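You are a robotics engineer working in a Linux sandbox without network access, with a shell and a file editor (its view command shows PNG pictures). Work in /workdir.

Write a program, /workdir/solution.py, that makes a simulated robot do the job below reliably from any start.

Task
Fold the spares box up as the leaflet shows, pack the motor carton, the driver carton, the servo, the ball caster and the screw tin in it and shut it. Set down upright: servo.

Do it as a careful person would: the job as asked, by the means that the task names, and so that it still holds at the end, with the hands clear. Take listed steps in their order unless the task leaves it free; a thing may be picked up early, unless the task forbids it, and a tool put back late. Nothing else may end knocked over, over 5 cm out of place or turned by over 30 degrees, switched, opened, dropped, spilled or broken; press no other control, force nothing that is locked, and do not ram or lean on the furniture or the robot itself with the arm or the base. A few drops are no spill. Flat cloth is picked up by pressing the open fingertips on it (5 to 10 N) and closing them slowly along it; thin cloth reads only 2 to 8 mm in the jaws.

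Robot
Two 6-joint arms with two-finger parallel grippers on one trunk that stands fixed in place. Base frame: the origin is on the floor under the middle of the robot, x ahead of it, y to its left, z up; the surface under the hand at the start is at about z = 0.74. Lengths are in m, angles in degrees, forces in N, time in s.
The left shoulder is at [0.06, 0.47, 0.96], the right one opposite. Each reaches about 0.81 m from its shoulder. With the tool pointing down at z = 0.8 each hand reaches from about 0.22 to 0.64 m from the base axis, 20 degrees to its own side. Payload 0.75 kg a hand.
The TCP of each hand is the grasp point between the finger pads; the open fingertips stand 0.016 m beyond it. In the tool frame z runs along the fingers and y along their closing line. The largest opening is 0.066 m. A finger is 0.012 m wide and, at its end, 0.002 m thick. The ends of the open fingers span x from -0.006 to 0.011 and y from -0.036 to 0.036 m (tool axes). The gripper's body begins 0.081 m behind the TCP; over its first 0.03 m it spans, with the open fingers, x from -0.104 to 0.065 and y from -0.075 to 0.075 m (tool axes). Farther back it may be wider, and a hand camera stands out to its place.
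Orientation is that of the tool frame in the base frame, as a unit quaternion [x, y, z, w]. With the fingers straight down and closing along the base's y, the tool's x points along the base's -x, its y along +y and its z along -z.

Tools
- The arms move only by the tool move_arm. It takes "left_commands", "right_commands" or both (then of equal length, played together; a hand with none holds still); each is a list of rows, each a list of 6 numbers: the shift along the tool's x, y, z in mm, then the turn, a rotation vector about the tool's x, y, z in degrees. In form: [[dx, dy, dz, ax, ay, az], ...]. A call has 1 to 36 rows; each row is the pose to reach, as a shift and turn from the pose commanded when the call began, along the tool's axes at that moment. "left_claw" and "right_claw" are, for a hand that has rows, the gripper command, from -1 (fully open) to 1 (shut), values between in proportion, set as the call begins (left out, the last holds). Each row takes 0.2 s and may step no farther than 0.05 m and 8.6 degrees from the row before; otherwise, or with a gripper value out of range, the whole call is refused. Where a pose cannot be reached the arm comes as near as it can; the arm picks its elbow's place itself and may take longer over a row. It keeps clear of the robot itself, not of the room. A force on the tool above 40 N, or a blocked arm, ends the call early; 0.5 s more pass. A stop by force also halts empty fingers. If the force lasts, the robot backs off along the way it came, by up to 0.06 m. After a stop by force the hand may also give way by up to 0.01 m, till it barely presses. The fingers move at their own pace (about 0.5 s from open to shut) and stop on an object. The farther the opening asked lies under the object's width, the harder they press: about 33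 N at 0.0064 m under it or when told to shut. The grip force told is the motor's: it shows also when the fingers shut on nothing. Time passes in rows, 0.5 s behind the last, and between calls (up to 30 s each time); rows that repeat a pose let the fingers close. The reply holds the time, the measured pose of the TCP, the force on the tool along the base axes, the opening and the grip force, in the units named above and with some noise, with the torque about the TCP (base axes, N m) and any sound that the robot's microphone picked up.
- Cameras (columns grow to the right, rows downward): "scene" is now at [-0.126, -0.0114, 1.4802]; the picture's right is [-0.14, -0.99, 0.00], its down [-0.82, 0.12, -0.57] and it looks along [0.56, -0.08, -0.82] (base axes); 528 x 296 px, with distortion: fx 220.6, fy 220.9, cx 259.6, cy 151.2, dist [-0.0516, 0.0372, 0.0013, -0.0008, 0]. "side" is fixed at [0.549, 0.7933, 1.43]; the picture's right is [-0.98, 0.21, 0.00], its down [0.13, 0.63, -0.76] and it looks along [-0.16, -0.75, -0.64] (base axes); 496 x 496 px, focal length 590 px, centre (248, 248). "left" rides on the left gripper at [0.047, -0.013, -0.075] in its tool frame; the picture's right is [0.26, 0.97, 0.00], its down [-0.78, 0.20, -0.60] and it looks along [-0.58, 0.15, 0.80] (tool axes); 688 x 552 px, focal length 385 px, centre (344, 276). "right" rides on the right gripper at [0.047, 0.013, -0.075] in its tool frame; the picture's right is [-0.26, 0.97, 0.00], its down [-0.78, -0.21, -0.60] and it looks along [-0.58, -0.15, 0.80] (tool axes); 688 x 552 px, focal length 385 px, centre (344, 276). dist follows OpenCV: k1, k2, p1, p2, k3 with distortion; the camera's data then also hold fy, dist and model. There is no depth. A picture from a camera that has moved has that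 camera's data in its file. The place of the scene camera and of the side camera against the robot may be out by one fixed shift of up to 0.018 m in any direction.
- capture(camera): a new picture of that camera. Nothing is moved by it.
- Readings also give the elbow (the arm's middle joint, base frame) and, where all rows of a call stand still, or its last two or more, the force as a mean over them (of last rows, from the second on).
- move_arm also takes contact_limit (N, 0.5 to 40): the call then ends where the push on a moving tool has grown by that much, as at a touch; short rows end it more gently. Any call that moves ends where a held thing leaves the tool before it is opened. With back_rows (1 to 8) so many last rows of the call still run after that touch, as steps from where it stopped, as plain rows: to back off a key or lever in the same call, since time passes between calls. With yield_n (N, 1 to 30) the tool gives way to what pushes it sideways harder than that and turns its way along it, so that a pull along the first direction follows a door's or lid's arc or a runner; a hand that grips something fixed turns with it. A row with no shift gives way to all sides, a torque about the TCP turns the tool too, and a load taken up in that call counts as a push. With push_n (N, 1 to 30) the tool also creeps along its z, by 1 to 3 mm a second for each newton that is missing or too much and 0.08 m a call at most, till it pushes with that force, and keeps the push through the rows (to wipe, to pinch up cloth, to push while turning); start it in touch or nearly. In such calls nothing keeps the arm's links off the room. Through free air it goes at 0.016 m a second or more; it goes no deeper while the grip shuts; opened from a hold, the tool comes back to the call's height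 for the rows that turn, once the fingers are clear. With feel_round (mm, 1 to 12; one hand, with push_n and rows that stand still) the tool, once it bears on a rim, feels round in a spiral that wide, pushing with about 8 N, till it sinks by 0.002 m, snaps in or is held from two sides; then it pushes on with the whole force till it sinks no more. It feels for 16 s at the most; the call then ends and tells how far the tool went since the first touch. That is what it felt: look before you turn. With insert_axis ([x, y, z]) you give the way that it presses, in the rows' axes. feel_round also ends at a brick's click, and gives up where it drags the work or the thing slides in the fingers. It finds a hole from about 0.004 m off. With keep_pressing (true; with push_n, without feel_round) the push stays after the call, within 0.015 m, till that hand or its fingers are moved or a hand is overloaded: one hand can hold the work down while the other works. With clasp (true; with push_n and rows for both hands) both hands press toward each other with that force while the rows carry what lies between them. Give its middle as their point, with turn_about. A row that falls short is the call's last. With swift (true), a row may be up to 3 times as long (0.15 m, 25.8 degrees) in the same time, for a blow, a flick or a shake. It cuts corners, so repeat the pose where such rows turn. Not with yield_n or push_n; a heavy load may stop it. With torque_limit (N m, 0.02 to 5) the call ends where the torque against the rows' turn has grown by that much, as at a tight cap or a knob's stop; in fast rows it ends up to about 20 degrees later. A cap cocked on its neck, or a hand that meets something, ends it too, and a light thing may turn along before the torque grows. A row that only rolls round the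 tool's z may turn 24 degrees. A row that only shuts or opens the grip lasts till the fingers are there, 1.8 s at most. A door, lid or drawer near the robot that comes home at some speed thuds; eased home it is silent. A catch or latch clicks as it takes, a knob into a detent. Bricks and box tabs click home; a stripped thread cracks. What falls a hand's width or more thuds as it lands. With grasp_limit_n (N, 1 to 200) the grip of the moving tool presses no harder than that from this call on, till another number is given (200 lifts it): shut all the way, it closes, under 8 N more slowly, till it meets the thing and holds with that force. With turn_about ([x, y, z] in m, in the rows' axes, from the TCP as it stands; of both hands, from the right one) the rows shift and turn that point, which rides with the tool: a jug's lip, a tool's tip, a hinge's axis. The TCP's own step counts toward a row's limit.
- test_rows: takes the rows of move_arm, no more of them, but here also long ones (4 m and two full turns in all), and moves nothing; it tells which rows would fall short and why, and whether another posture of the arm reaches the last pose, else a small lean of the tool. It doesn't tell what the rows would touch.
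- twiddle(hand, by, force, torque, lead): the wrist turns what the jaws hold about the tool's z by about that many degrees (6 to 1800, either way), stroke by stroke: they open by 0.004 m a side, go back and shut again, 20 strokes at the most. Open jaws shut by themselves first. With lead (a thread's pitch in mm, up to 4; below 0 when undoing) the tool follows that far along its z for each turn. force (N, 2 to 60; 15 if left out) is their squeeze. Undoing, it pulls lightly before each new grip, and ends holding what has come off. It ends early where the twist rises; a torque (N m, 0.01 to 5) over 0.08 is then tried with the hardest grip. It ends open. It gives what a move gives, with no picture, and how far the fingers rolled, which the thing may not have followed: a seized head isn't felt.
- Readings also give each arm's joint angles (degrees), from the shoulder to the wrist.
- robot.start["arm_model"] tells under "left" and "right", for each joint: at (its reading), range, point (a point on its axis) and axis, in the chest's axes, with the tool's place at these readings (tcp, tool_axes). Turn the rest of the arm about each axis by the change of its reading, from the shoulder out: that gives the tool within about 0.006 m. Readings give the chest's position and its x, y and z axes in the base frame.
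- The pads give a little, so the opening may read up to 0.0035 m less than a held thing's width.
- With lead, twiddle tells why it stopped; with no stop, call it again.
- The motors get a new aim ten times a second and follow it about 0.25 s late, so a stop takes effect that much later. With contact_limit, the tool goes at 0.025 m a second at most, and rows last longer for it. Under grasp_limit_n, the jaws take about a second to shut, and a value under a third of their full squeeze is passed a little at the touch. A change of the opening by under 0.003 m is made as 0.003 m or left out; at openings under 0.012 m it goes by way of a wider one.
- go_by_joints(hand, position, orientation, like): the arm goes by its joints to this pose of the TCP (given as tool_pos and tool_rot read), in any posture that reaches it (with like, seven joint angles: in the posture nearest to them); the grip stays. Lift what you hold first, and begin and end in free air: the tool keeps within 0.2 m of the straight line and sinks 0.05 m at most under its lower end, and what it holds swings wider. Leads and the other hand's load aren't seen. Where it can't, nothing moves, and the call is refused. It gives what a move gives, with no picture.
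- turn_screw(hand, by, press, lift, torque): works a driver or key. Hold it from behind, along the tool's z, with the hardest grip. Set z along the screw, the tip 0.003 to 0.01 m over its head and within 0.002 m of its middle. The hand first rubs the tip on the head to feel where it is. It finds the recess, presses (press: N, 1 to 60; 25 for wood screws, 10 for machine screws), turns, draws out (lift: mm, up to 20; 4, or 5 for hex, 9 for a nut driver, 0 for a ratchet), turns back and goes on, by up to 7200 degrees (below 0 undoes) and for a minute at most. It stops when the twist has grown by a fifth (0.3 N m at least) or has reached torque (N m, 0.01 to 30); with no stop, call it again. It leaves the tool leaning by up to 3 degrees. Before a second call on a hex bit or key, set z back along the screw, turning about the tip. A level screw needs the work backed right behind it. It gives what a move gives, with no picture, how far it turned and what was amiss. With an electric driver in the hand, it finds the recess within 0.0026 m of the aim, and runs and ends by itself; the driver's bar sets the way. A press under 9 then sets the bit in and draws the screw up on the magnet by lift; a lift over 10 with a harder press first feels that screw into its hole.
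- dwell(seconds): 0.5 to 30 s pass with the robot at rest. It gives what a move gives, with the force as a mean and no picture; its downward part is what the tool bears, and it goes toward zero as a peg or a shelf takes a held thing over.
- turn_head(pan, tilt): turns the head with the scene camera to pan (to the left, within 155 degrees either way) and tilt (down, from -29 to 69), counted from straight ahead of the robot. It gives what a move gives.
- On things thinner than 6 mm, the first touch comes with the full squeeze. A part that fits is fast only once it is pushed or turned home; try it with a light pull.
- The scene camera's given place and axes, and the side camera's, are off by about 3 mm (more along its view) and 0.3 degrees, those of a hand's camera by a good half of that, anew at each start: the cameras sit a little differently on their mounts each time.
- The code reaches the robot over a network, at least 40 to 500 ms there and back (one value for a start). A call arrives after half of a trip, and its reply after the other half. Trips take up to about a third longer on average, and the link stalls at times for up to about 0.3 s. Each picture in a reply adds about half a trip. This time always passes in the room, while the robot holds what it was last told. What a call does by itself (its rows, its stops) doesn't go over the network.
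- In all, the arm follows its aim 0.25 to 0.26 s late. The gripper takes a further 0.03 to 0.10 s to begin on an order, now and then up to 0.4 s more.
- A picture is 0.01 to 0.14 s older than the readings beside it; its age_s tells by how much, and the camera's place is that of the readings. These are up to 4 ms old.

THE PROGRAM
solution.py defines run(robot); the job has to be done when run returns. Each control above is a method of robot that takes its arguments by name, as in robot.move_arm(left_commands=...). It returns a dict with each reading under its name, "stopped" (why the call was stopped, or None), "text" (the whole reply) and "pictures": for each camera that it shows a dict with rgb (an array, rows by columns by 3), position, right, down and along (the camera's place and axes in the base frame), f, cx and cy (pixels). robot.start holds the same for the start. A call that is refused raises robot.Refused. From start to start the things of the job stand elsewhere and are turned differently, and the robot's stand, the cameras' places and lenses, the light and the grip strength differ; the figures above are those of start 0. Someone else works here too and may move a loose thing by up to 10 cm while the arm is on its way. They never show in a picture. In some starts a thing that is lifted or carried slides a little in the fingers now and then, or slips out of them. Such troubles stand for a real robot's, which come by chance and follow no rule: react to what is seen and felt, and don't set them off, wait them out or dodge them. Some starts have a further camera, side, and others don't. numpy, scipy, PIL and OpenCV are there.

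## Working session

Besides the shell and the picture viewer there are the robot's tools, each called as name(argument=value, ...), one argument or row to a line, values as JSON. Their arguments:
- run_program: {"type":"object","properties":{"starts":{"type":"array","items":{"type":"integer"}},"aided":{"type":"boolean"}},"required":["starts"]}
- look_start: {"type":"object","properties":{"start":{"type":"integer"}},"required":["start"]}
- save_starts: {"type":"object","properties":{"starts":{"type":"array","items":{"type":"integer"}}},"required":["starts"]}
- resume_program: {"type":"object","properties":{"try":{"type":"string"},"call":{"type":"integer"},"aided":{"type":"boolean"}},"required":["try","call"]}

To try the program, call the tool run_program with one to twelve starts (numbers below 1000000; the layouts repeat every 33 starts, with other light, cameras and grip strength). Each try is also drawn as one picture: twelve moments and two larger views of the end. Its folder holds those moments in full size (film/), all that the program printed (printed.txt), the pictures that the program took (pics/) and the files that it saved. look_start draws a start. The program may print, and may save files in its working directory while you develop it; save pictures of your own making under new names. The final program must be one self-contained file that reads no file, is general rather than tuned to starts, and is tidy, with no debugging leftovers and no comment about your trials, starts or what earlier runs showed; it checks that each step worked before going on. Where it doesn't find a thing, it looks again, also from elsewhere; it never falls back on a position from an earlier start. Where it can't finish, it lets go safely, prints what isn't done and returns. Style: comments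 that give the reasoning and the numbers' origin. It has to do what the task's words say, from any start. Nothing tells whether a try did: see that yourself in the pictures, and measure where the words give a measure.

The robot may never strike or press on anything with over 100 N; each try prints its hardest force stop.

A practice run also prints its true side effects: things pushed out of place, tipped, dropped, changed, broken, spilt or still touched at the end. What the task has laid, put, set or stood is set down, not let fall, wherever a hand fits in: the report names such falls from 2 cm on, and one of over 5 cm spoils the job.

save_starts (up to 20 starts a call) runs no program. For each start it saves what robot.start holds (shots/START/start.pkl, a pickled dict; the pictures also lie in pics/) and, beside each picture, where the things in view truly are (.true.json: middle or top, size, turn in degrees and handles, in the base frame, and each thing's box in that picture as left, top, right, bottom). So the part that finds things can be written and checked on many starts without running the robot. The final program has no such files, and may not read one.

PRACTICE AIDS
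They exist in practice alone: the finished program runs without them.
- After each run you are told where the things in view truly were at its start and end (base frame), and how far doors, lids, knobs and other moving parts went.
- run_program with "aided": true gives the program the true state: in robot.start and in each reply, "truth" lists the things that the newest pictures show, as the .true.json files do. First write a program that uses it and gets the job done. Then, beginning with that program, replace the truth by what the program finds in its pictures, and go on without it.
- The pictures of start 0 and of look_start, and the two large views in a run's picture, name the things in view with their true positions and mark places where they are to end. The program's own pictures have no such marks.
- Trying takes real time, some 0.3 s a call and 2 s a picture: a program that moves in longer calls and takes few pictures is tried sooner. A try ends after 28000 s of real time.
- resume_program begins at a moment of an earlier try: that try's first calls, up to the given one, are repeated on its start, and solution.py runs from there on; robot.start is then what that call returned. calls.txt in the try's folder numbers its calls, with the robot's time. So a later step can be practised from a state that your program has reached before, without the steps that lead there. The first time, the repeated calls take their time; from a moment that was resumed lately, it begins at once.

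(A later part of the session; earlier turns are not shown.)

```bash
cd /workdir && ls src v && wc -l src/* v/*.py
```

```text
src:
a_head.py
b_arm.py
c_box.py
f_fold.py

v:
__pycache__
a.png
avg.npy
avg.py
b.png
cal.pkl
cal.py
cal2.py
cal3.py
cal4.py
cal5.py
cal6.py
chk.py
crop.py
dev.py
dry.py
err15.pkl
exp.py
fing.py
flat.py
g.py
kin.py
last.sh
lay.py
m.py
show_avg.py
stiff.py
x2.py
   77 src/a_head.py
  276 src/b_arm.py
   55 src/c_box.py
  161 src/f_fold.py
   19 v/avg.py
   22 v/cal.py
   20 v/cal2.py
   44 v/cal3.py
   14 v/cal4.py
   34 v/cal5.py
   16 v/cal6.py
   50 v/chk.py
   15 v/crop.py
    4 v/dev.py
   25 v/dry.py
   80 v/exp.py
   19 v/fing.py
   74 v/flat.py
   15 v/g.py
   28 v/kin.py
   21 v/lay.py
   15 v/m.py
   11 v/show_avg.py
   14 v/stiff.py
   70 v/x2.py
 1179 total
```

```bash
cd /workdir && cat src/a_head.py src/b_arm.py src/c_box.py
```

```text
import numpy as np
import cv2
from scipy.spatial.transform import Rotation as Rot

HANDS = ("left", "right")
TABLE = 0.74            # height of the table top, as the task gives it
UP = np.array([0.0, 0.0, 1.0])
DEG = np.pi / 180


class GiveUp(Exception):
    """A step could not be done, even after trying again."""


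# ---------------------------------------------------------------- geometry

def unit(v):
    v = np.asarray(v, float)
    return v / np.linalg.norm(v, axis=-1, keepdims=True)


def turn(axis, angle):
    """Rotation matrix about a unit axis (Rodrigues), angle in radians."""
    x, y, z = axis
    k = np.array([[0, -z, y], [z, 0, -x], [-y, x, 0]])
    return np.eye(3) + np.sin(angle) * k + (1 - np.cos(angle)) * (k @ k)


def rotvec(R):
    return cv2.Rodrigues(np.ascontiguousarray(R[:3, :3]))[0][:, 0]


def pose(R=None, p=(0, 0, 0)):
    T = np.eye(4)
    if R is not None:
        T[:3, :3] = R
    T[:3, 3] = p
    return T


def twist(x):
    """Pose from a shift and a rotation vector."""
    return pose(cv2.Rodrigues(np.array(x[3:6], float))[0], x[:3])


def inv(T):
    R = T[:3, :3].T
    return pose(R, -R @ T[:3, 3])


def apply(T, P):
    return np.asarray(P, float) @ T[:3, :3].T + T[:3, 3]


def shifted(T, d):
    return pose(T[:3, :3], T[:3, 3] + d)


def blend(A, B, s):
    R = A[:3, :3] @ cv2.Rodrigues(s * rotvec(A[:3, :3].T @ B[:3, :3]))[0]
    return pose(R, (1 - s) * A[:3, 3] + s * B[:3, 3])


def apart(A, B):
    """Distance and angle between two poses."""
    return np.linalg.norm(A[:3, 3] - B[:3, 3]), np.linalg.norm(rotvec(A[:3, :3].T @ B[:3, :3]))


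def wrap(a):
    return (a + np.pi) % (2 * np.pi) - np.pi


def tool_axes(along, closing):
    """Tool orientation: fingers along `along`, closing line nearest to `closing`."""
    z = unit(along)
    y = unit(closing - z * np.dot(closing, z))
    return np.stack([np.cross(y, z), y, z], 1)


# ---------------------------------------------------------------- the arms

JOINTS = [0, 1, 3, 4, 5, 6]     # the third joint of the readings is a dummy
TIP = np.array([0.005, 0.0, 0.016])    # end of the shut fingers in the tool frame
OPEN = 0.066
WRIST = 0.2             # from the TCP back to where the three wrist axes meet


class Arm:
    """Kinematics of one arm, the errors of its readings and the friction of its joints."""

    # Spread of the error terms before anything is seen: joint zeros (6), shift (3) and
    # tilt (2) of the base, sag of shoulder and elbow per N m (2), scale of the waist (1),
    # and the seat of the hand camera (6). They follow the task's "millimetres and degrees".
    SPREAD = np.r_[np.array([1.2, 1.5, 1.5, 3, 3, 3]) * DEG, [0.004] * 3, [0.5 * DEG] * 2,
                   [0.06 * DEG] * 2, 0.006, [0.0016] * 3, [0.2 * DEG] * 3]

    STIFF = np.array([120.0, 265, 227, 25, 60, 20])     # N m per radian of each joint

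    def __init__(self, start, hand):
        self.hand = hand
        self.side = 1 if hand == "left" else -1
        model, chest = start["arm_model"][hand], np.array(start["chest position"])
        self.q0 = np.radians(model["at"])[JOINTS]
        self.points = np.array(model["point"])[JOINTS] + chest
        self.axes = unit(np.array(model["axis"])[JOINTS])
        self.limits = np.radians(model["range"])[JOINTS]
        self.home = pose(Rot.from_matrix(np.array(model["tool_axes"]).T).as_matrix(),
                         model["tcp"] + chest)
        self.shoulder = self.points[1]
        self.mount = pose(Rot.from_euler("ZXZ", [-90 - 14.83 * self.side, 36.65, 180],
                                         degrees=True).as_matrix(),
                          (0.0474, -0.0126 * self.side, -0.0753))
        self.errors = np.zeros(len(self.SPREAD))
        self.q = self.q0.copy()
        self.command = self.home.copy()     # pose that the motors were last told
        self.goal = None                    # true pose last aimed at
        self.width = start[hand + "_width"]
        self.force = np.zeros(3)
        # Command less reading while a joint turns up or down; refined from every free move.
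        self.lag_up = np.radians([0.18, -0.1, 0.12, 0.25, 0.3, 0.15])
        self.lag_down = np.radians([-0.22, -2.3, -0.8, -0.25, -0.4, -0.25])

    def chain(self, q):
        """Nominal tool pose, and each joint's point and axis."""
        R, t = np.eye(3), np.zeros(3)
        points, axes = np.empty((6, 3)), np.empty((6, 3))
        for j in range(6):
            p = self.points[j]
            points[j], axes[j] = R @ p + t, R @ self.axes[j]
            r = turn(self.axes[j], q[j] - self.q0[j])
            t = t + R @ (p - r @ p)
            R = R @ r
        return pose(R, t) @ self.home, points, axes

    def weight(self, q):
        """Rough torque of the arm's own weight on shoulder and elbow (N m)."""
        _, points, _ = self.chain(q)
        radial = unit(points[4] - points[1] - UP * (points[4] - points[1])[2])
        r = (points - points[1]) @ radial
        elbow = 9.81 * (0.7 * (r[3] - r[2]) + 0.75 * (r[5] - r[2]))
        return np.array([elbow + 9.81 * 1.9 * r[2], elbow])

    def actual(self, q, errors=None):
        """True tool pose at the joint readings q."""
        e = self.errors if errors is None else errors
        bent = q + e[:6]
        bent[0] += e[13] * (q[0] - 0.9)
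        bent[1:3] += e[11:13] * (self.weight(q) - (7.0, 3.0))
        base = twist(np.r_[0, 0, 0, e[9:11], 0])
        base[:3, 3] = e[6:9] + self.shoulder - base[:3, :3] @ self.shoulder
        return base @ self.chain(bent)[0]

    def camera(self, q, errors=None):
        e = self.errors if errors is None else errors
        return self.actual(q, e) @ self.mount @ twist(e[14:20])

    def nominal_joints(self, T, q, rounds=40):
        """Damped Newton steps to the joints at which the nominal tool is at T."""
        q = q.copy()
        for _ in range(rounds):
            C, points, axes = self.chain(q)
            miss = np.r_[T[:3, 3] - C[:3, 3], 0.2 * rotvec(T[:3, :3] @ C[:3, :3].T)]
            if miss @ miss < 1e-9:
                break
            J = np.vstack([np.cross(axes, C[:3, 3] - points).T, 0.2 * axes.T])
            step = np.linalg.solve(J.T @ J + 2e-5 * np.eye(6), J.T @ miss)
            q = np.clip(q + step * min(1, 0.4 / max(abs(step).max(), 1e-9)), *self.limits.T)
        return q, np.linalg.norm(miss)

    def posture(self, T):
        """Joints for T with the elbow up and the wrist bent down, in closed form."""
        centre = T[:3, 3] - WRIST * T[:3, 2]
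        q = np.r_[self.q0[0], 0.3, 1.1, 0, 0, 0]
        for _ in range(12):
            _, points, axes = self.chain(q)
            J = np.cross(axes[:3], points[4] - points[:3]).T
            step = np.linalg.solve(J.T @ J + 1e-4 * np.eye(3), J.T @ (centre - points[4]))
            q[:3] = np.clip(q[:3] + np.clip(step, -0.5, 0.5), *self.limits[:3].T)
        C, _, axes = self.chain(q)
        F = np.stack([axes[3], axes[4], np.cross(axes[3], axes[4])], 1)
        q[3:] = Rot.from_matrix(F.T @ T[:3, :3] @ C[:3, :3].T @ F).as_euler("XYX")
        q[5] *= np.sign(axes[3] @ axes[5])
        return np.clip(q, *self.limits.T)

    def solve(self, T, q=None):
        """Joint readings at which the tool truly is at T, and the miss left over."""
        q = self.q if q is None else q
        for _ in range(6):
            aim = T @ inv(self.actual(q)) @ self.chain(q)[0]
            last, (q, miss) = q, self.nominal_joints(aim, q)
            if abs(q - last).max() < 0.004:
                break
        return q, miss

    def read(self, reply):
        """The pose reading is finer than the joint readings, so it is used to refine them."""
        h = self.hand
        T = pose(Rot.from_quat(reply[h + "_tool_rot"]).as_matrix(), reply[h + "_tool_pos"])
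        q = np.radians(reply[h + "_joint angles"])[JOINTS]
        C, points, axes = self.chain(q)
        w = np.array([1 / 1e-4] * 3 + [1 / 1e-3] * 3)
        J = np.vstack([np.cross(axes, C[:3, 3] - points).T, axes.T]) * w[:, None]
        miss = np.r_[T[:3, 3] - C[:3, 3], rotvec(T[:3, :3] @ C[:3, :3].T)] * w
        self.q = q + np.linalg.solve(J.T @ J + np.eye(6) / 1e-3 ** 2, J.T @ miss)
        self.width = reply[h + "_width"]
        self.force = np.array(reply.get(h + "_mean force", reply[h + "_contact_force"]), float)

    @property
    def now(self):
        return self.actual(self.q)

    def lags(self, q):
        """Lag when turning up and down; the shoulder's grows with the weight on it."""
        scale = np.ones(6)
        scale[1] = 0.45 + 0.55 * self.weight(q)[0] / 7.0
        return self.lag_up * scale, self.lag_down * scale, scale

    def commands(self, poses, hold, relax, push=None):
        """Motor poses that lead the tool through the true poses in spite of friction.

        A joint starts to turn only when its command leads it by the lag, so the lag is
        added in the direction in which each joint has to go. With `relax` the command
        then returns to the middle of that band, where the joints do not creep.
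        """
        q = at = self.q
        lead = np.zeros(6)
        moved = np.zeros(6)
        out = []
        for T in poses:
            q, miss = self.solve(T, q)
            if miss > 0.004:
                raise GiveUp(f"the {self.hand} arm cannot reach {T[:3, 3].round(3)}")
            step = q - at
            go = abs(step) > 0.04 * DEG
            moved = np.where(go, np.where(np.sign(step) == lead, moved, 0) + abs(step), moved)
            lead = np.where(go, np.sign(step), lead)
            at = np.where(go, q, at)
            up, down, _ = self.lags(q)
            bend = np.zeros(6)
            if push is not None:
                C, points, axes = self.chain(q)
                bend = np.cross(axes, apply(C, TIP) - points) @ push / self.STIFF
                lead[1] = np.sign(bend[1])
            out.append(self.chain(q + bend + (up + down) / 2 + lead * (up - down) / 2)[0])
        self.aim = (q, lead, moved)
        out += [out[-1]] * hold
        if relax:
            out.append(self.chain(q + (up + down) / 2)[0])
        return out

    def learn(self):
        """Refine the lags from where a move through free air has ended."""
        q, lead, moved = self.aim
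        miss = np.clip((q - self.q) / self.lags(q)[2], -0.6 * DEG, 0.6 * DEG)
        gain = np.where(moved > 1.0 * DEG, 0.25, 0.0)
        self.lag_up += gain * miss * (lead > 0)
        self.lag_down += gain * miss * (lead < 0)
        self.lag_down = np.minimum(self.lag_down, self.lag_up)


def line(A, poses, step, angle=7 * DEG):
    """Poses from A through `poses`, no more than `step` apart."""
    out = []
    for B in poses:
        d, a = apart(A, B)
        n = int(max(d / step, a / angle) - 1e-6) + 1
        out += [blend(A, B, (i + 1) / n) for i in range(n)]
        A = B
    return out


class Body:
    """Moves the two arms in terms of true poses."""

    def __init__(self, robot):
        self.robot = robot
        self.arms = {h: Arm(robot.start, h) for h in HANDS}
        self.take(robot.start)

    def take(self, reply):
        self.reply = reply
        for arm in self.arms.values():
            arm.read(reply)
        return reply

    def send(self, commands, claws=None, **extra):
        """Play motor poses; the shorter list waits at its end."""
        commands = {h: list(c) for h, c in commands.items()}
        n = max(len(c) for c in commands.values())
        last = {h: self.arms[h].command for h in commands}
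        rows = []
        for i in range(n):
            # A row may step 0.05 m and 8.6 degrees; longer steps are split.
            nxt = {h: c[min(i, len(c) - 1)] for h, c in commands.items()}
            gaps = [apart(last[h], nxt[h]) for h in nxt]
            k = int(max(max(d / 0.048, a / (8.3 * DEG)) for d, a in gaps)) + 1
            rows += [{h: blend(last[h], nxt[h], (j + 1) / k) for h in nxt} for j in range(k)]
            last = nxt
        for i in range(0, len(rows), 36):
            part, call = rows[i:i + 36], dict(extra)
            for h in commands:
                origin = inv(self.arms[h].command)
                steps = [origin @ row[h] for row in part]
                call[h + "_commands"] = [np.r_[E[:3, 3] * 1000, rotvec(E) / DEG].tolist() for E in steps]
                self.arms[h].command = part[-1][h]
                if claws and h in claws:
                    call[h + "_claw"] = float(np.clip(1 - 2 * claws[h] / OPEN, -1, 1))
            if self.take(self.robot.move_arm(**call))["stopped"]:
                return self.stopped(commands)
        return True

    def stopped(self, hands):
        print("stopped:", self.reply["stopped"])
        for h in hands:
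            arm = self.arms[h]
            arm.command, arm.goal = arm.chain(arm.q)[0], arm.now
        return False

    def follow(self, paths, step=0.03, claws=None, hold=1, relax=True, free=False, push={}, onward=False, **extra):
        """Lead each hand through its true poses. `free` says that nothing is touched."""
        commands = {}
        for h, poses in paths.items():
            arm = self.arms[h]
            commands[h] = arm.commands(line(arm.goal if onward else arm.now, poses, step), hold, relax and h not in push, push.get(h))
            arm.goal = poses[-1]
        done = self.send(commands, claws, **extra)
        if done and free:
            for h in paths:
                self.arms[h].learn()
        return done

    def settle(self, hand, T, within=0.001, tries=3):
        """Repeat the aim until the readings put the fingertips within reach of it."""
        arm = self.arms[hand]
        for _ in range(tries):
            if np.linalg.norm(apply(arm.now, TIP) - apply(T, TIP)) < within:
                return True
            self.follow({hand: [T]})
        return False

    def jump(self, hand, T):
        """Go by the joints through free air; this also fixes what the motors are told."""
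        arm = self.arms[hand]
        q, miss = arm.solve(T, arm.posture(T))
        up, down, _ = arm.lags(q)
        C = arm.chain(q + (up + down) / 2)[0]
        self.take(self.robot.go_by_joints(
            hand=hand, position=C[:3, 3].tolist(), orientation=Rot.from_matrix(C[:3, :3]).as_quat().tolist(),
            like=np.insert(np.degrees(q), 2, 0).tolist()))
        arm.command, arm.goal = C, T

    def grip(self, hand, width, rows=3, **extra):
        self.send({hand: [self.arms[hand].command] * rows}, {hand: width}, **extra)


# ---------------------------------------------------------------- the blank

# Box frame, in mm: origin under the middle of the floor, u across towards the side wall
# that is far from the robot, v towards the lid, z up. Sizes were measured on the blank.
CARD = 3.0
U, V, Z = np.eye(3)
NEAR, FAR, FRONT, REAR = -1, 1, -1, 1


def mirrored(half):
    return half + [(-u, v) for u, v in reversed(half)]


def blank():
    """Each panel's parent, a point of its crease, its way out from there and its outline."""
    panels = {
        "floor": (None, (0, 0), V, mirrored([(91.5, -76.5), (91.5, 76.5)])),
        "front": ("floor", (0, -76.5), -V, mirrored([(94.3, -121.5), (94.3, -76.5)])),
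        "rim": ("front", (0, -121.5), -V, mirrored([(89.9, -128.5), (90, -121.5)])),
        "inner": ("rim", (0, -128.5), -V, mirrored([(33, -171.7), (35, -175), (67, -175), (69, -171.7),
                                                    (87.3, -171.7), (89.9, -128.5)])),
        "back": ("floor", (0, 76.5), V, mirrored([(92.5, 76.5), (92.5, 121.7)])),
        "lid": ("back", (0, 121.7), V, mirrored([(88.2, 121.7), (88.2, 265)])),
        "flap": ("lid", (0, 265), V, mirrored([(82.7, 265), (70.7, 302)])),
    }
    for s in (NEAR, FAR):
        def flip(points):
            return [(s * u, v) for u, v in points[::s]]
        panels["side", s] = ("floor", (91.5 * s, 0), s * U,
                             flip([(91.5, -74.3), (137.5, -74.3), (137.5, 74.3), (91.5, 74.3)]))
        panels["ear", s, FRONT] = (("side", s), (115 * s, -73.5), -V, flip(
            [(95.7, -132.3), (125.5, -132.3), (136, -112.3), (136, -73.5), (95.7, -73.5)]))
        panels["ear", s, REAR] = (("side", s), (115 * s, 73.5), V, flip(
            [(95.2, 73.5), (135.7, 73.5), (135.7, 106), (125.7, 126.2), (95.2, 126.2)]))
        panels["wing", s] = ("lid", (87 * s, 200), s * U, flip(
            [(87, 128), (95, 129.8), (103, 135), (110, 143), (117, 154), (124.7, 167.5),
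             (124.7, 243.8), (87, 258.5)]))
    return panels


PANELS = blank()
CREASES = list(PANELS)[1:]


def fold(angles):
    """Where each panel of the flat blank goes (4 x 4, mm) at these crease angles (degrees)."""
    frames = {"floor": np.eye(4)}
    for name in CREASES:
        parent, point, out, _ = PANELS[name]
        R = turn(np.cross(out, Z), angles.get(name, 0) * DEG)
        p = np.r_[point, CARD / 2]
        frames[name] = frames[parent] @ pose(R, p - R @ p)
    return frames
```

```bash
cd /workdir && cat src/f_fold.py v/x2.py v/dev.py solution.py
```

```text
# ---------------------------------------------------------------- folding

def lean(du=0.0, dv=0.0):
    """Direction of the fingers when the hand leans over towards +u and +v (degrees)."""
    return -unit([np.tan(du * DEG), np.tan(dv * DEG), 1])


def about(T, point, axis, angle):
    R = turn(unit(axis), angle * DEG)
    return pose(R, point - R @ point) @ T


def fingertip(side, width):
    """End of one finger's pad in the tool frame."""
    return TIP + (0, side * width / 2, 0)


class Folder(Body):
    """The steps that turn the blank into a box. self.box is its pose, self.angles its creases."""

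    def at(self, p, along, closing, tip=TIP):
        """Tool pose that puts `tip` on the point p (mm); all directions in the box frame."""
        R = self.box[:3, :3] @ tool_axes(along, closing)
        return pose(R, apply(self.box, np.divide(p, 1000)) - R @ tip)

    def where(self, hand, tip=TIP):
        return apply(inv(self.box) @ self.arms[hand].now, tip) * 1000

    def spot(self, panel, point, angle=None):
        """A point of the flat blank where it is now, or with that panel folded to `angle`."""
        angles = self.angles if angle is None else {**self.angles, panel: angle}
        return apply(fold(angles)[panel], point)

    def rise(self, hand, height=0.11):
        T = self.arms[hand].now
        lift = TABLE + height - apply(T, TIP)[2]
        if lift > 0.005:
            self.follow({hand: [shifted(T, UP * lift)]}, hold=0, relax=False)

    def park(self, hand):
        side = self.arms[hand].side
        self.rise(hand)
        self.jump(hand, pose(tool_axes([0.15, -0.15 * side, -1], np.array([0.6 * side, 0.8, 0])),
                             [0.33, 0.33 * side, 0.97]))

    def come(self, hand, T, width, height=0.11, **extra):
        """Cross over at a safe height, then come straight down to T."""
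        self.rise(hand, height)
        self.jump(hand, shifted(T, UP * max(0, TABLE + height - apply(T, TIP)[2])))
        self.follow({hand: [T]}, claws={hand: width}, free=True, grasp_limit_n=200)

    def pin(self, hand, point, along, closing, force=10, width=0):
        """Hold the card down on the table with the shut fingers."""
        self.come(hand, self.at([*point, 14], along, closing), width)
        self.follow({hand: [self.at([*point, 6], along, closing)]}, push={hand: -UP * force})

    def slide(self, hand, point, place):
        """Slide the blank to a place (x, y, turn) under the two open fingertips."""
        goal = pose(turn(UP, place[2] * DEG), (*place[:2], TABLE))
        for _ in range(3):
            gap, twisted = apart(self.box, goal)
            if gap < 0.007 and twisted < 2.5 * DEG:
                break
            T = self.at([*point, CARD], -Z, U * self.arms[hand].side)
            self.come(hand, shifted(T, UP * 0.01), OPEN)
            self.follow({hand: [T]}, step=0.004, push={hand: -UP * 5})
            self.follow({hand: [goal @ inv(self.box) @ T]}, step=0.015, push={hand: -UP * 4}, hold=2)
            self.rise(hand)
            self.look()

    def pinch(self, crease, out, length, closing, roll=44):
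        """Bend a short panel up from flat: one finger holds its parent down, the other
        presses on its edge, and the hand rolls about the first."""
        hand = "left"
        arm, side = self.arms[hand], np.sign(closing @ out)
        width = min(OPEN, (length + 13) / 1000)
        slant = 2.8 / (length + 10)     # the outer finger reaches down beside the card
        inside = np.r_[crease, CARD] - 8 * out
        T = self.at(inside, -Z - slant * out, closing, fingertip(-side, width))
        self.come(hand, shifted(T, UP * 0.011), width)
        self.settle(hand, shifted(T, UP * 0.007))
        self.follow({hand: [T]}, step=0.004, push={hand: -UP * 4})
        self.note("down %s %s" % (self.where(hand, fingertip(-side, width)).round(1), self.where(hand, fingertip(side, width)).round(1)))
        self.grip(hand, 0, rows=6, grasp_limit_n=5)
        self.note("shut %s %s" % (self.where(hand, fingertip(-side, arm.width)).round(1), self.where(hand, fingertip(side, arm.width)).round(1)))
        self.follow({hand: [T]}, step=0.004, push={hand: -UP * 14})
        self.grip(hand, 0, grasp_limit_n=8)
        pivot, axis = apply(arm.now, fingertip(-side, arm.width)), self.box[:3, :3] @ np.cross(out, Z)
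        turns = [about(arm.now, pivot, axis, a) for a in np.r_[np.arange(1, 8), np.linspace(8, roll, 8)]]
        self.follow({hand: turns}, step=0.004, push={hand: -UP * 14})
        self.note("pinched", hand)
        self.follow({hand: [shifted(arm.now, UP * 0.004)]}, hold=0)
        self.follow({hand: [shifted(arm.now, UP * 0.008)]}, claws={hand: OPEN}, grasp_limit_n=200)
        self.rise(hand)

    def roll(self, hand, crease, axis, angles, step=0.004, **extra):
        """Turn the hand, from its last aim, about a crease that lies on the table."""
        T, point = self.arms[hand].goal, apply(self.box, np.r_[crease, CARD / 2] / 1000)
        return self.follow({hand: [about(T, point, self.box[:3, :3] @ axis, a) for a in angles]},
                           step=step, onward=True, **extra)

    def tip_side(self, s, roll=54):
        """Take the raised rear ear by its edges and tip the side wall up with it."""
        hand = "left"
        arm, start = self.arms[hand], self.angles["side", s]
        middle = self.spot(("ear", s, REAR), [115.5 * s, 98.5, CARD / 2])
        T = self.at([*middle[:2], 4.5], -Z, U)
        self.come(hand, shifted(T, UP * 0.011), 0.058)
        self.settle(hand, T)
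        self.grip(hand, 0, rows=4)
        self.note("ear grip", hand)
        self.roll(hand, (91.5 * s, 0), -s * V, np.linspace(0, roll, 10)[1:], push={hand: -UP * 3})
        self.take(self.robot.dwell(seconds=20 if start > 10 else 1))
        self.note("tipped", hand)
        back = 0.45 * (start + roll) + 3
        self.roll(hand, (91.5 * s, 0), s * V, np.linspace(0, back, 5)[1:], step=0.008)
        self.grip(hand, 0.056)
        self.follow({hand: [shifted(arm.now, -arm.now[:3, 2] * 0.06)]})
        self.rise(hand)

    def crease_side(self, s, roll=47):
        """Close the jaws on the side wall, which stands it up, and lay it over far beyond that."""
        hand = "left"
        edge = self.spot(("side", s), [137.5 * s, 0, 0])[0]
        middle = s * max(91.5, abs(edge) + 7 - 33)
        T = self.at([middle, 0, CARD], -Z, U)
        self.come(hand, shifted(T, UP * 0.011), OPEN)
        self.follow({hand: [T]}, step=0.004, push={hand: -UP * 3})
        self.grip(hand, 0, rows=5)
        self.note("clamped", hand)
        self.roll(hand, (middle, 0), -s * V, np.linspace(0, roll, 10)[1:], push={hand: -UP * 5})
        self.note("over", hand)
        self.take(self.robot.dwell(seconds=30))
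        self.note("held", hand)
        self.roll(hand, (middle, 0), s * V, np.linspace(0, roll + 3, 8)[1:], step=0.008)
        self.grip(hand, 0.04)
        self.rise(hand)

    def crease_ear(self, s, e, to=142):
        """Clamp the ear of a standing side wall and turn it in with the wrist, well past its place."""
        hand, ear = "left", ("ear", s, e)
        held = [116.5 * s, 111.5 * e, CARD / 2]

        def hold(side, angle):
            frame = fold({("side", s): side, ear: angle})[ear]
            # The closing line points so that the wrist has the whole turn before it.
            return self.at(apply(frame, held), -s * frame[:3, 0], -e * frame[:3, 2])

        side, start = self.angles["side", s], self.angles[ear]
        self.come(hand, hold(side, start), 0.03)
        self.grip(hand, 0)
        self.note("ear clamp", hand)
        self.follow({hand: [hold(np.interp(a, [start, start + 40], [side, 87]), a)
                            for a in np.linspace(start, to, 22)]}, step=0.008)
        self.take(self.robot.dwell(seconds=20))
        self.note("ear over", hand)
        self.follow({hand: [hold(np.interp(a, [80, to], [side, 87]), a) for a in np.linspace(to, 80, 9)]}, step=0.01)
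        self.grip(hand, 0.024)
        self.rise(hand)
from chk import *
from flat import true_box
import traceback
NAMES={'front wall':'front','wall top':'rim','inner wall':'inner','left side':('side',-1),'right side':('side',1),'left front ear':('ear',-1,-1),'right front ear':('ear',1,-1),'left back ear':('ear',-1,1),'right back ear':('ear',1,1),'back wall':'back','lid':'lid','lid flap':'flap','left lid wing':('wing',-1),'right lid wing':('wing',1)}
QUIET=('clock','left_','right_','chest','head pan','left joints allow','right joints allow','stops so far')
class X(Folder):
    def __init__(s,robot,check=True):
        s.f=open('log.txt','w',buffering=1);s.n=-1;s.shots=[];s.angles={};s.tang={};s.things={};s.cl={};s.check=check;s.box=None
        st=pickle.load(open('/workdir/shots/15/start.pkl','rb'))
        s.robot=robot;s.arms={h:Arm(st,h) for h in HANDS}
        E=pickle.load(open('/workdir/v/err15.pkl','rb'))
        for h in HANDS: s.arms[h].errors=E[h]
        r=robot.start
        if 'left_tool_pos' not in r: r=robot.dwell(seconds=0.5)
        s.take(r)
        for a in s.arms.values():
            if r['clock']>0: a.command=a.chain(a.q)[0]
            a.goal=a.now
        s.look()
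    def truth(s,r):
        for t in r.get('truth',[]):
            s.things[t['name']]=t
            if 'now' in t and t['name'][11:] in NAMES: s.tang[NAMES[t['name'][11:]]]=t['now']
        s.fresh=r.get('truth',[])
    def take(s,r):
        s.n+=1;s.truth(r)
        for l in r['text'].split('\n'):
            if not l.startswith(QUIET): print('   #',l[:200],file=s.f)
        return Body.take(s,r)
    def tbox(s):
        b=s.things['spares box'];A=[(0,0)];B=[b['centre'][:2]];yaw=b['yaw']
        piv={'front wall':(0,-.0765),'back wall':(0,.0765),'left side':(-.0915,0),'right side':(.0915,0)}
        for t in s.fresh:
            if t['name'][11:] in piv and 'pivot' in t: A.append(piv[t['name'][11:]]);B.append(t['pivot'][:2])
        A=np.array(A,float);B=np.array(B);a=A-A.mean(0);b=B-B.mean(0)
        if np.ptp(A,axis=0).max()>0.1: yaw=(np.degrees(np.arctan2((a[:,0]*b[:,1]-a[:,1]*b[:,0]).sum(),(a*b).sum()))+yaw)/2
        R=turn(UP,yaw*DEG);return pose(R,[*(B.mean(0)-R[:2,:2]@A.mean(0)),TABLE])
    def cap(s,*cams):
        for c in cams:
            r=s.robot.capture(camera=c);s.n+=1;s.truth(r)
            s.shots.append(dict(n=s.n,cam=c,pic=r['pictures'][c],q={h:s.arms[h].q for h in HANDS},w={h:s.arms[h].width for h in HANDS},truth=s.fresh,ang=dict(s.tang),things=dict(s.things)))
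    def look(s):
        if s.box is not None or 'spares box' not in s.things or not s.fresh: s.cap('scene')
        s.box=s.tbox();s.angles={**{n:0 for n in CREASES},**s.tang}
    def follow(s,paths,**k):
        if s.check:
            for h,P in paths.items():
                a=s.arms[h];q=a.q;w=k.get('claws',{}).get(h,a.width) if k.get('claws') else a.width
                for T in P[::-3][::-1]:
                    q,_=a.solve(T,q);qs={g:s.arms[g].q for g in HANDS};qs[h]=q;ws={g:s.arms[g].width for g in HANDS};ws[h]=w
                    merge(s.cl,clearances(s.arms,qs,ws,s.box,s.tang,[h]))
        return Folder.follow(s,paths,**k)
    def note(s,tag,h=None):
        b=s.things['spares box'];o='(%.3f %.3f %.0f%s)'%(*b['centre'][:2],b['yaw'],' t%s'%b['tilt'] if b['tilt'] else '')
        if h: a=s.arms[h];o+=' tip%s F%s w%.0f'%(s.where(h).round().astype(int).tolist(),a.force.round().astype(int).tolist(),a.width*1000)
        last=getattr(s,'last',{})
        print(s.n,tag,o,' '.join('%s=%.0f'%(nm(k),v) for k,v in s.tang.items() if abs(v-last.get(k,0))>0.9),file=s.f)
        s.last={k:(v if abs(v-last.get(k,0))>0.9 else last.get(k,0)) for k,v in s.tang.items()}
    def done(s,tag,skip=()):
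        s.look();s.note(tag)
        t=brief({k:v for k,v in s.cl.items() if 'fing-' not in k or not any(k.endswith('-'+x) for x in ('floor',)+tuple(skip))});s.cl={}
        if t: print('      near:',t,file=s.f)
    def save(s): pickle.dump(s.shots,open('shots.pkl','wb'))
def runner(f):
    def run(robot):
        e=X(robot)
        try: f(e)
        except Exception: print(traceback.format_exc()[-600:],file=e.f)
        e.save()
    return run
import sys,pickle,glob
sys.path.insert(0,'/workdir/v')
for f in sorted(glob.glob('/workdir/src/[a-z]_*.py')): exec(compile(open(f).read(),f,'exec'))
np.set_printoptions(suppress=True,linewidth=200,precision=3)
import sys; sys.path.insert(0,'/workdir/v')
from x2 import *
def job(e):
    e.cap('scene');e.slide('left',(0,20),(0.388,0.17,0));e.park('left')
    for s,p,al in ((NEAR,(70,-158),lean(14,-42)),(FAR,(-55,-158),lean(0,-40))):
        e.pin('right',p,al,np.cross(Z,al),8); e.done('pin',('front','rim','inner'))
        for k in (FRONT,REAR):
            e.crease_ear(s,k); e.done('ear',('nFE','fFE','nBE','fBE'))
        e.park('left')
    e.park('right')
    e.pinch((0,-121.5),-V,50.2,V); e.done('inner',('front','rim','inner'))
    e.cap('side')
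run=runner(job)
```

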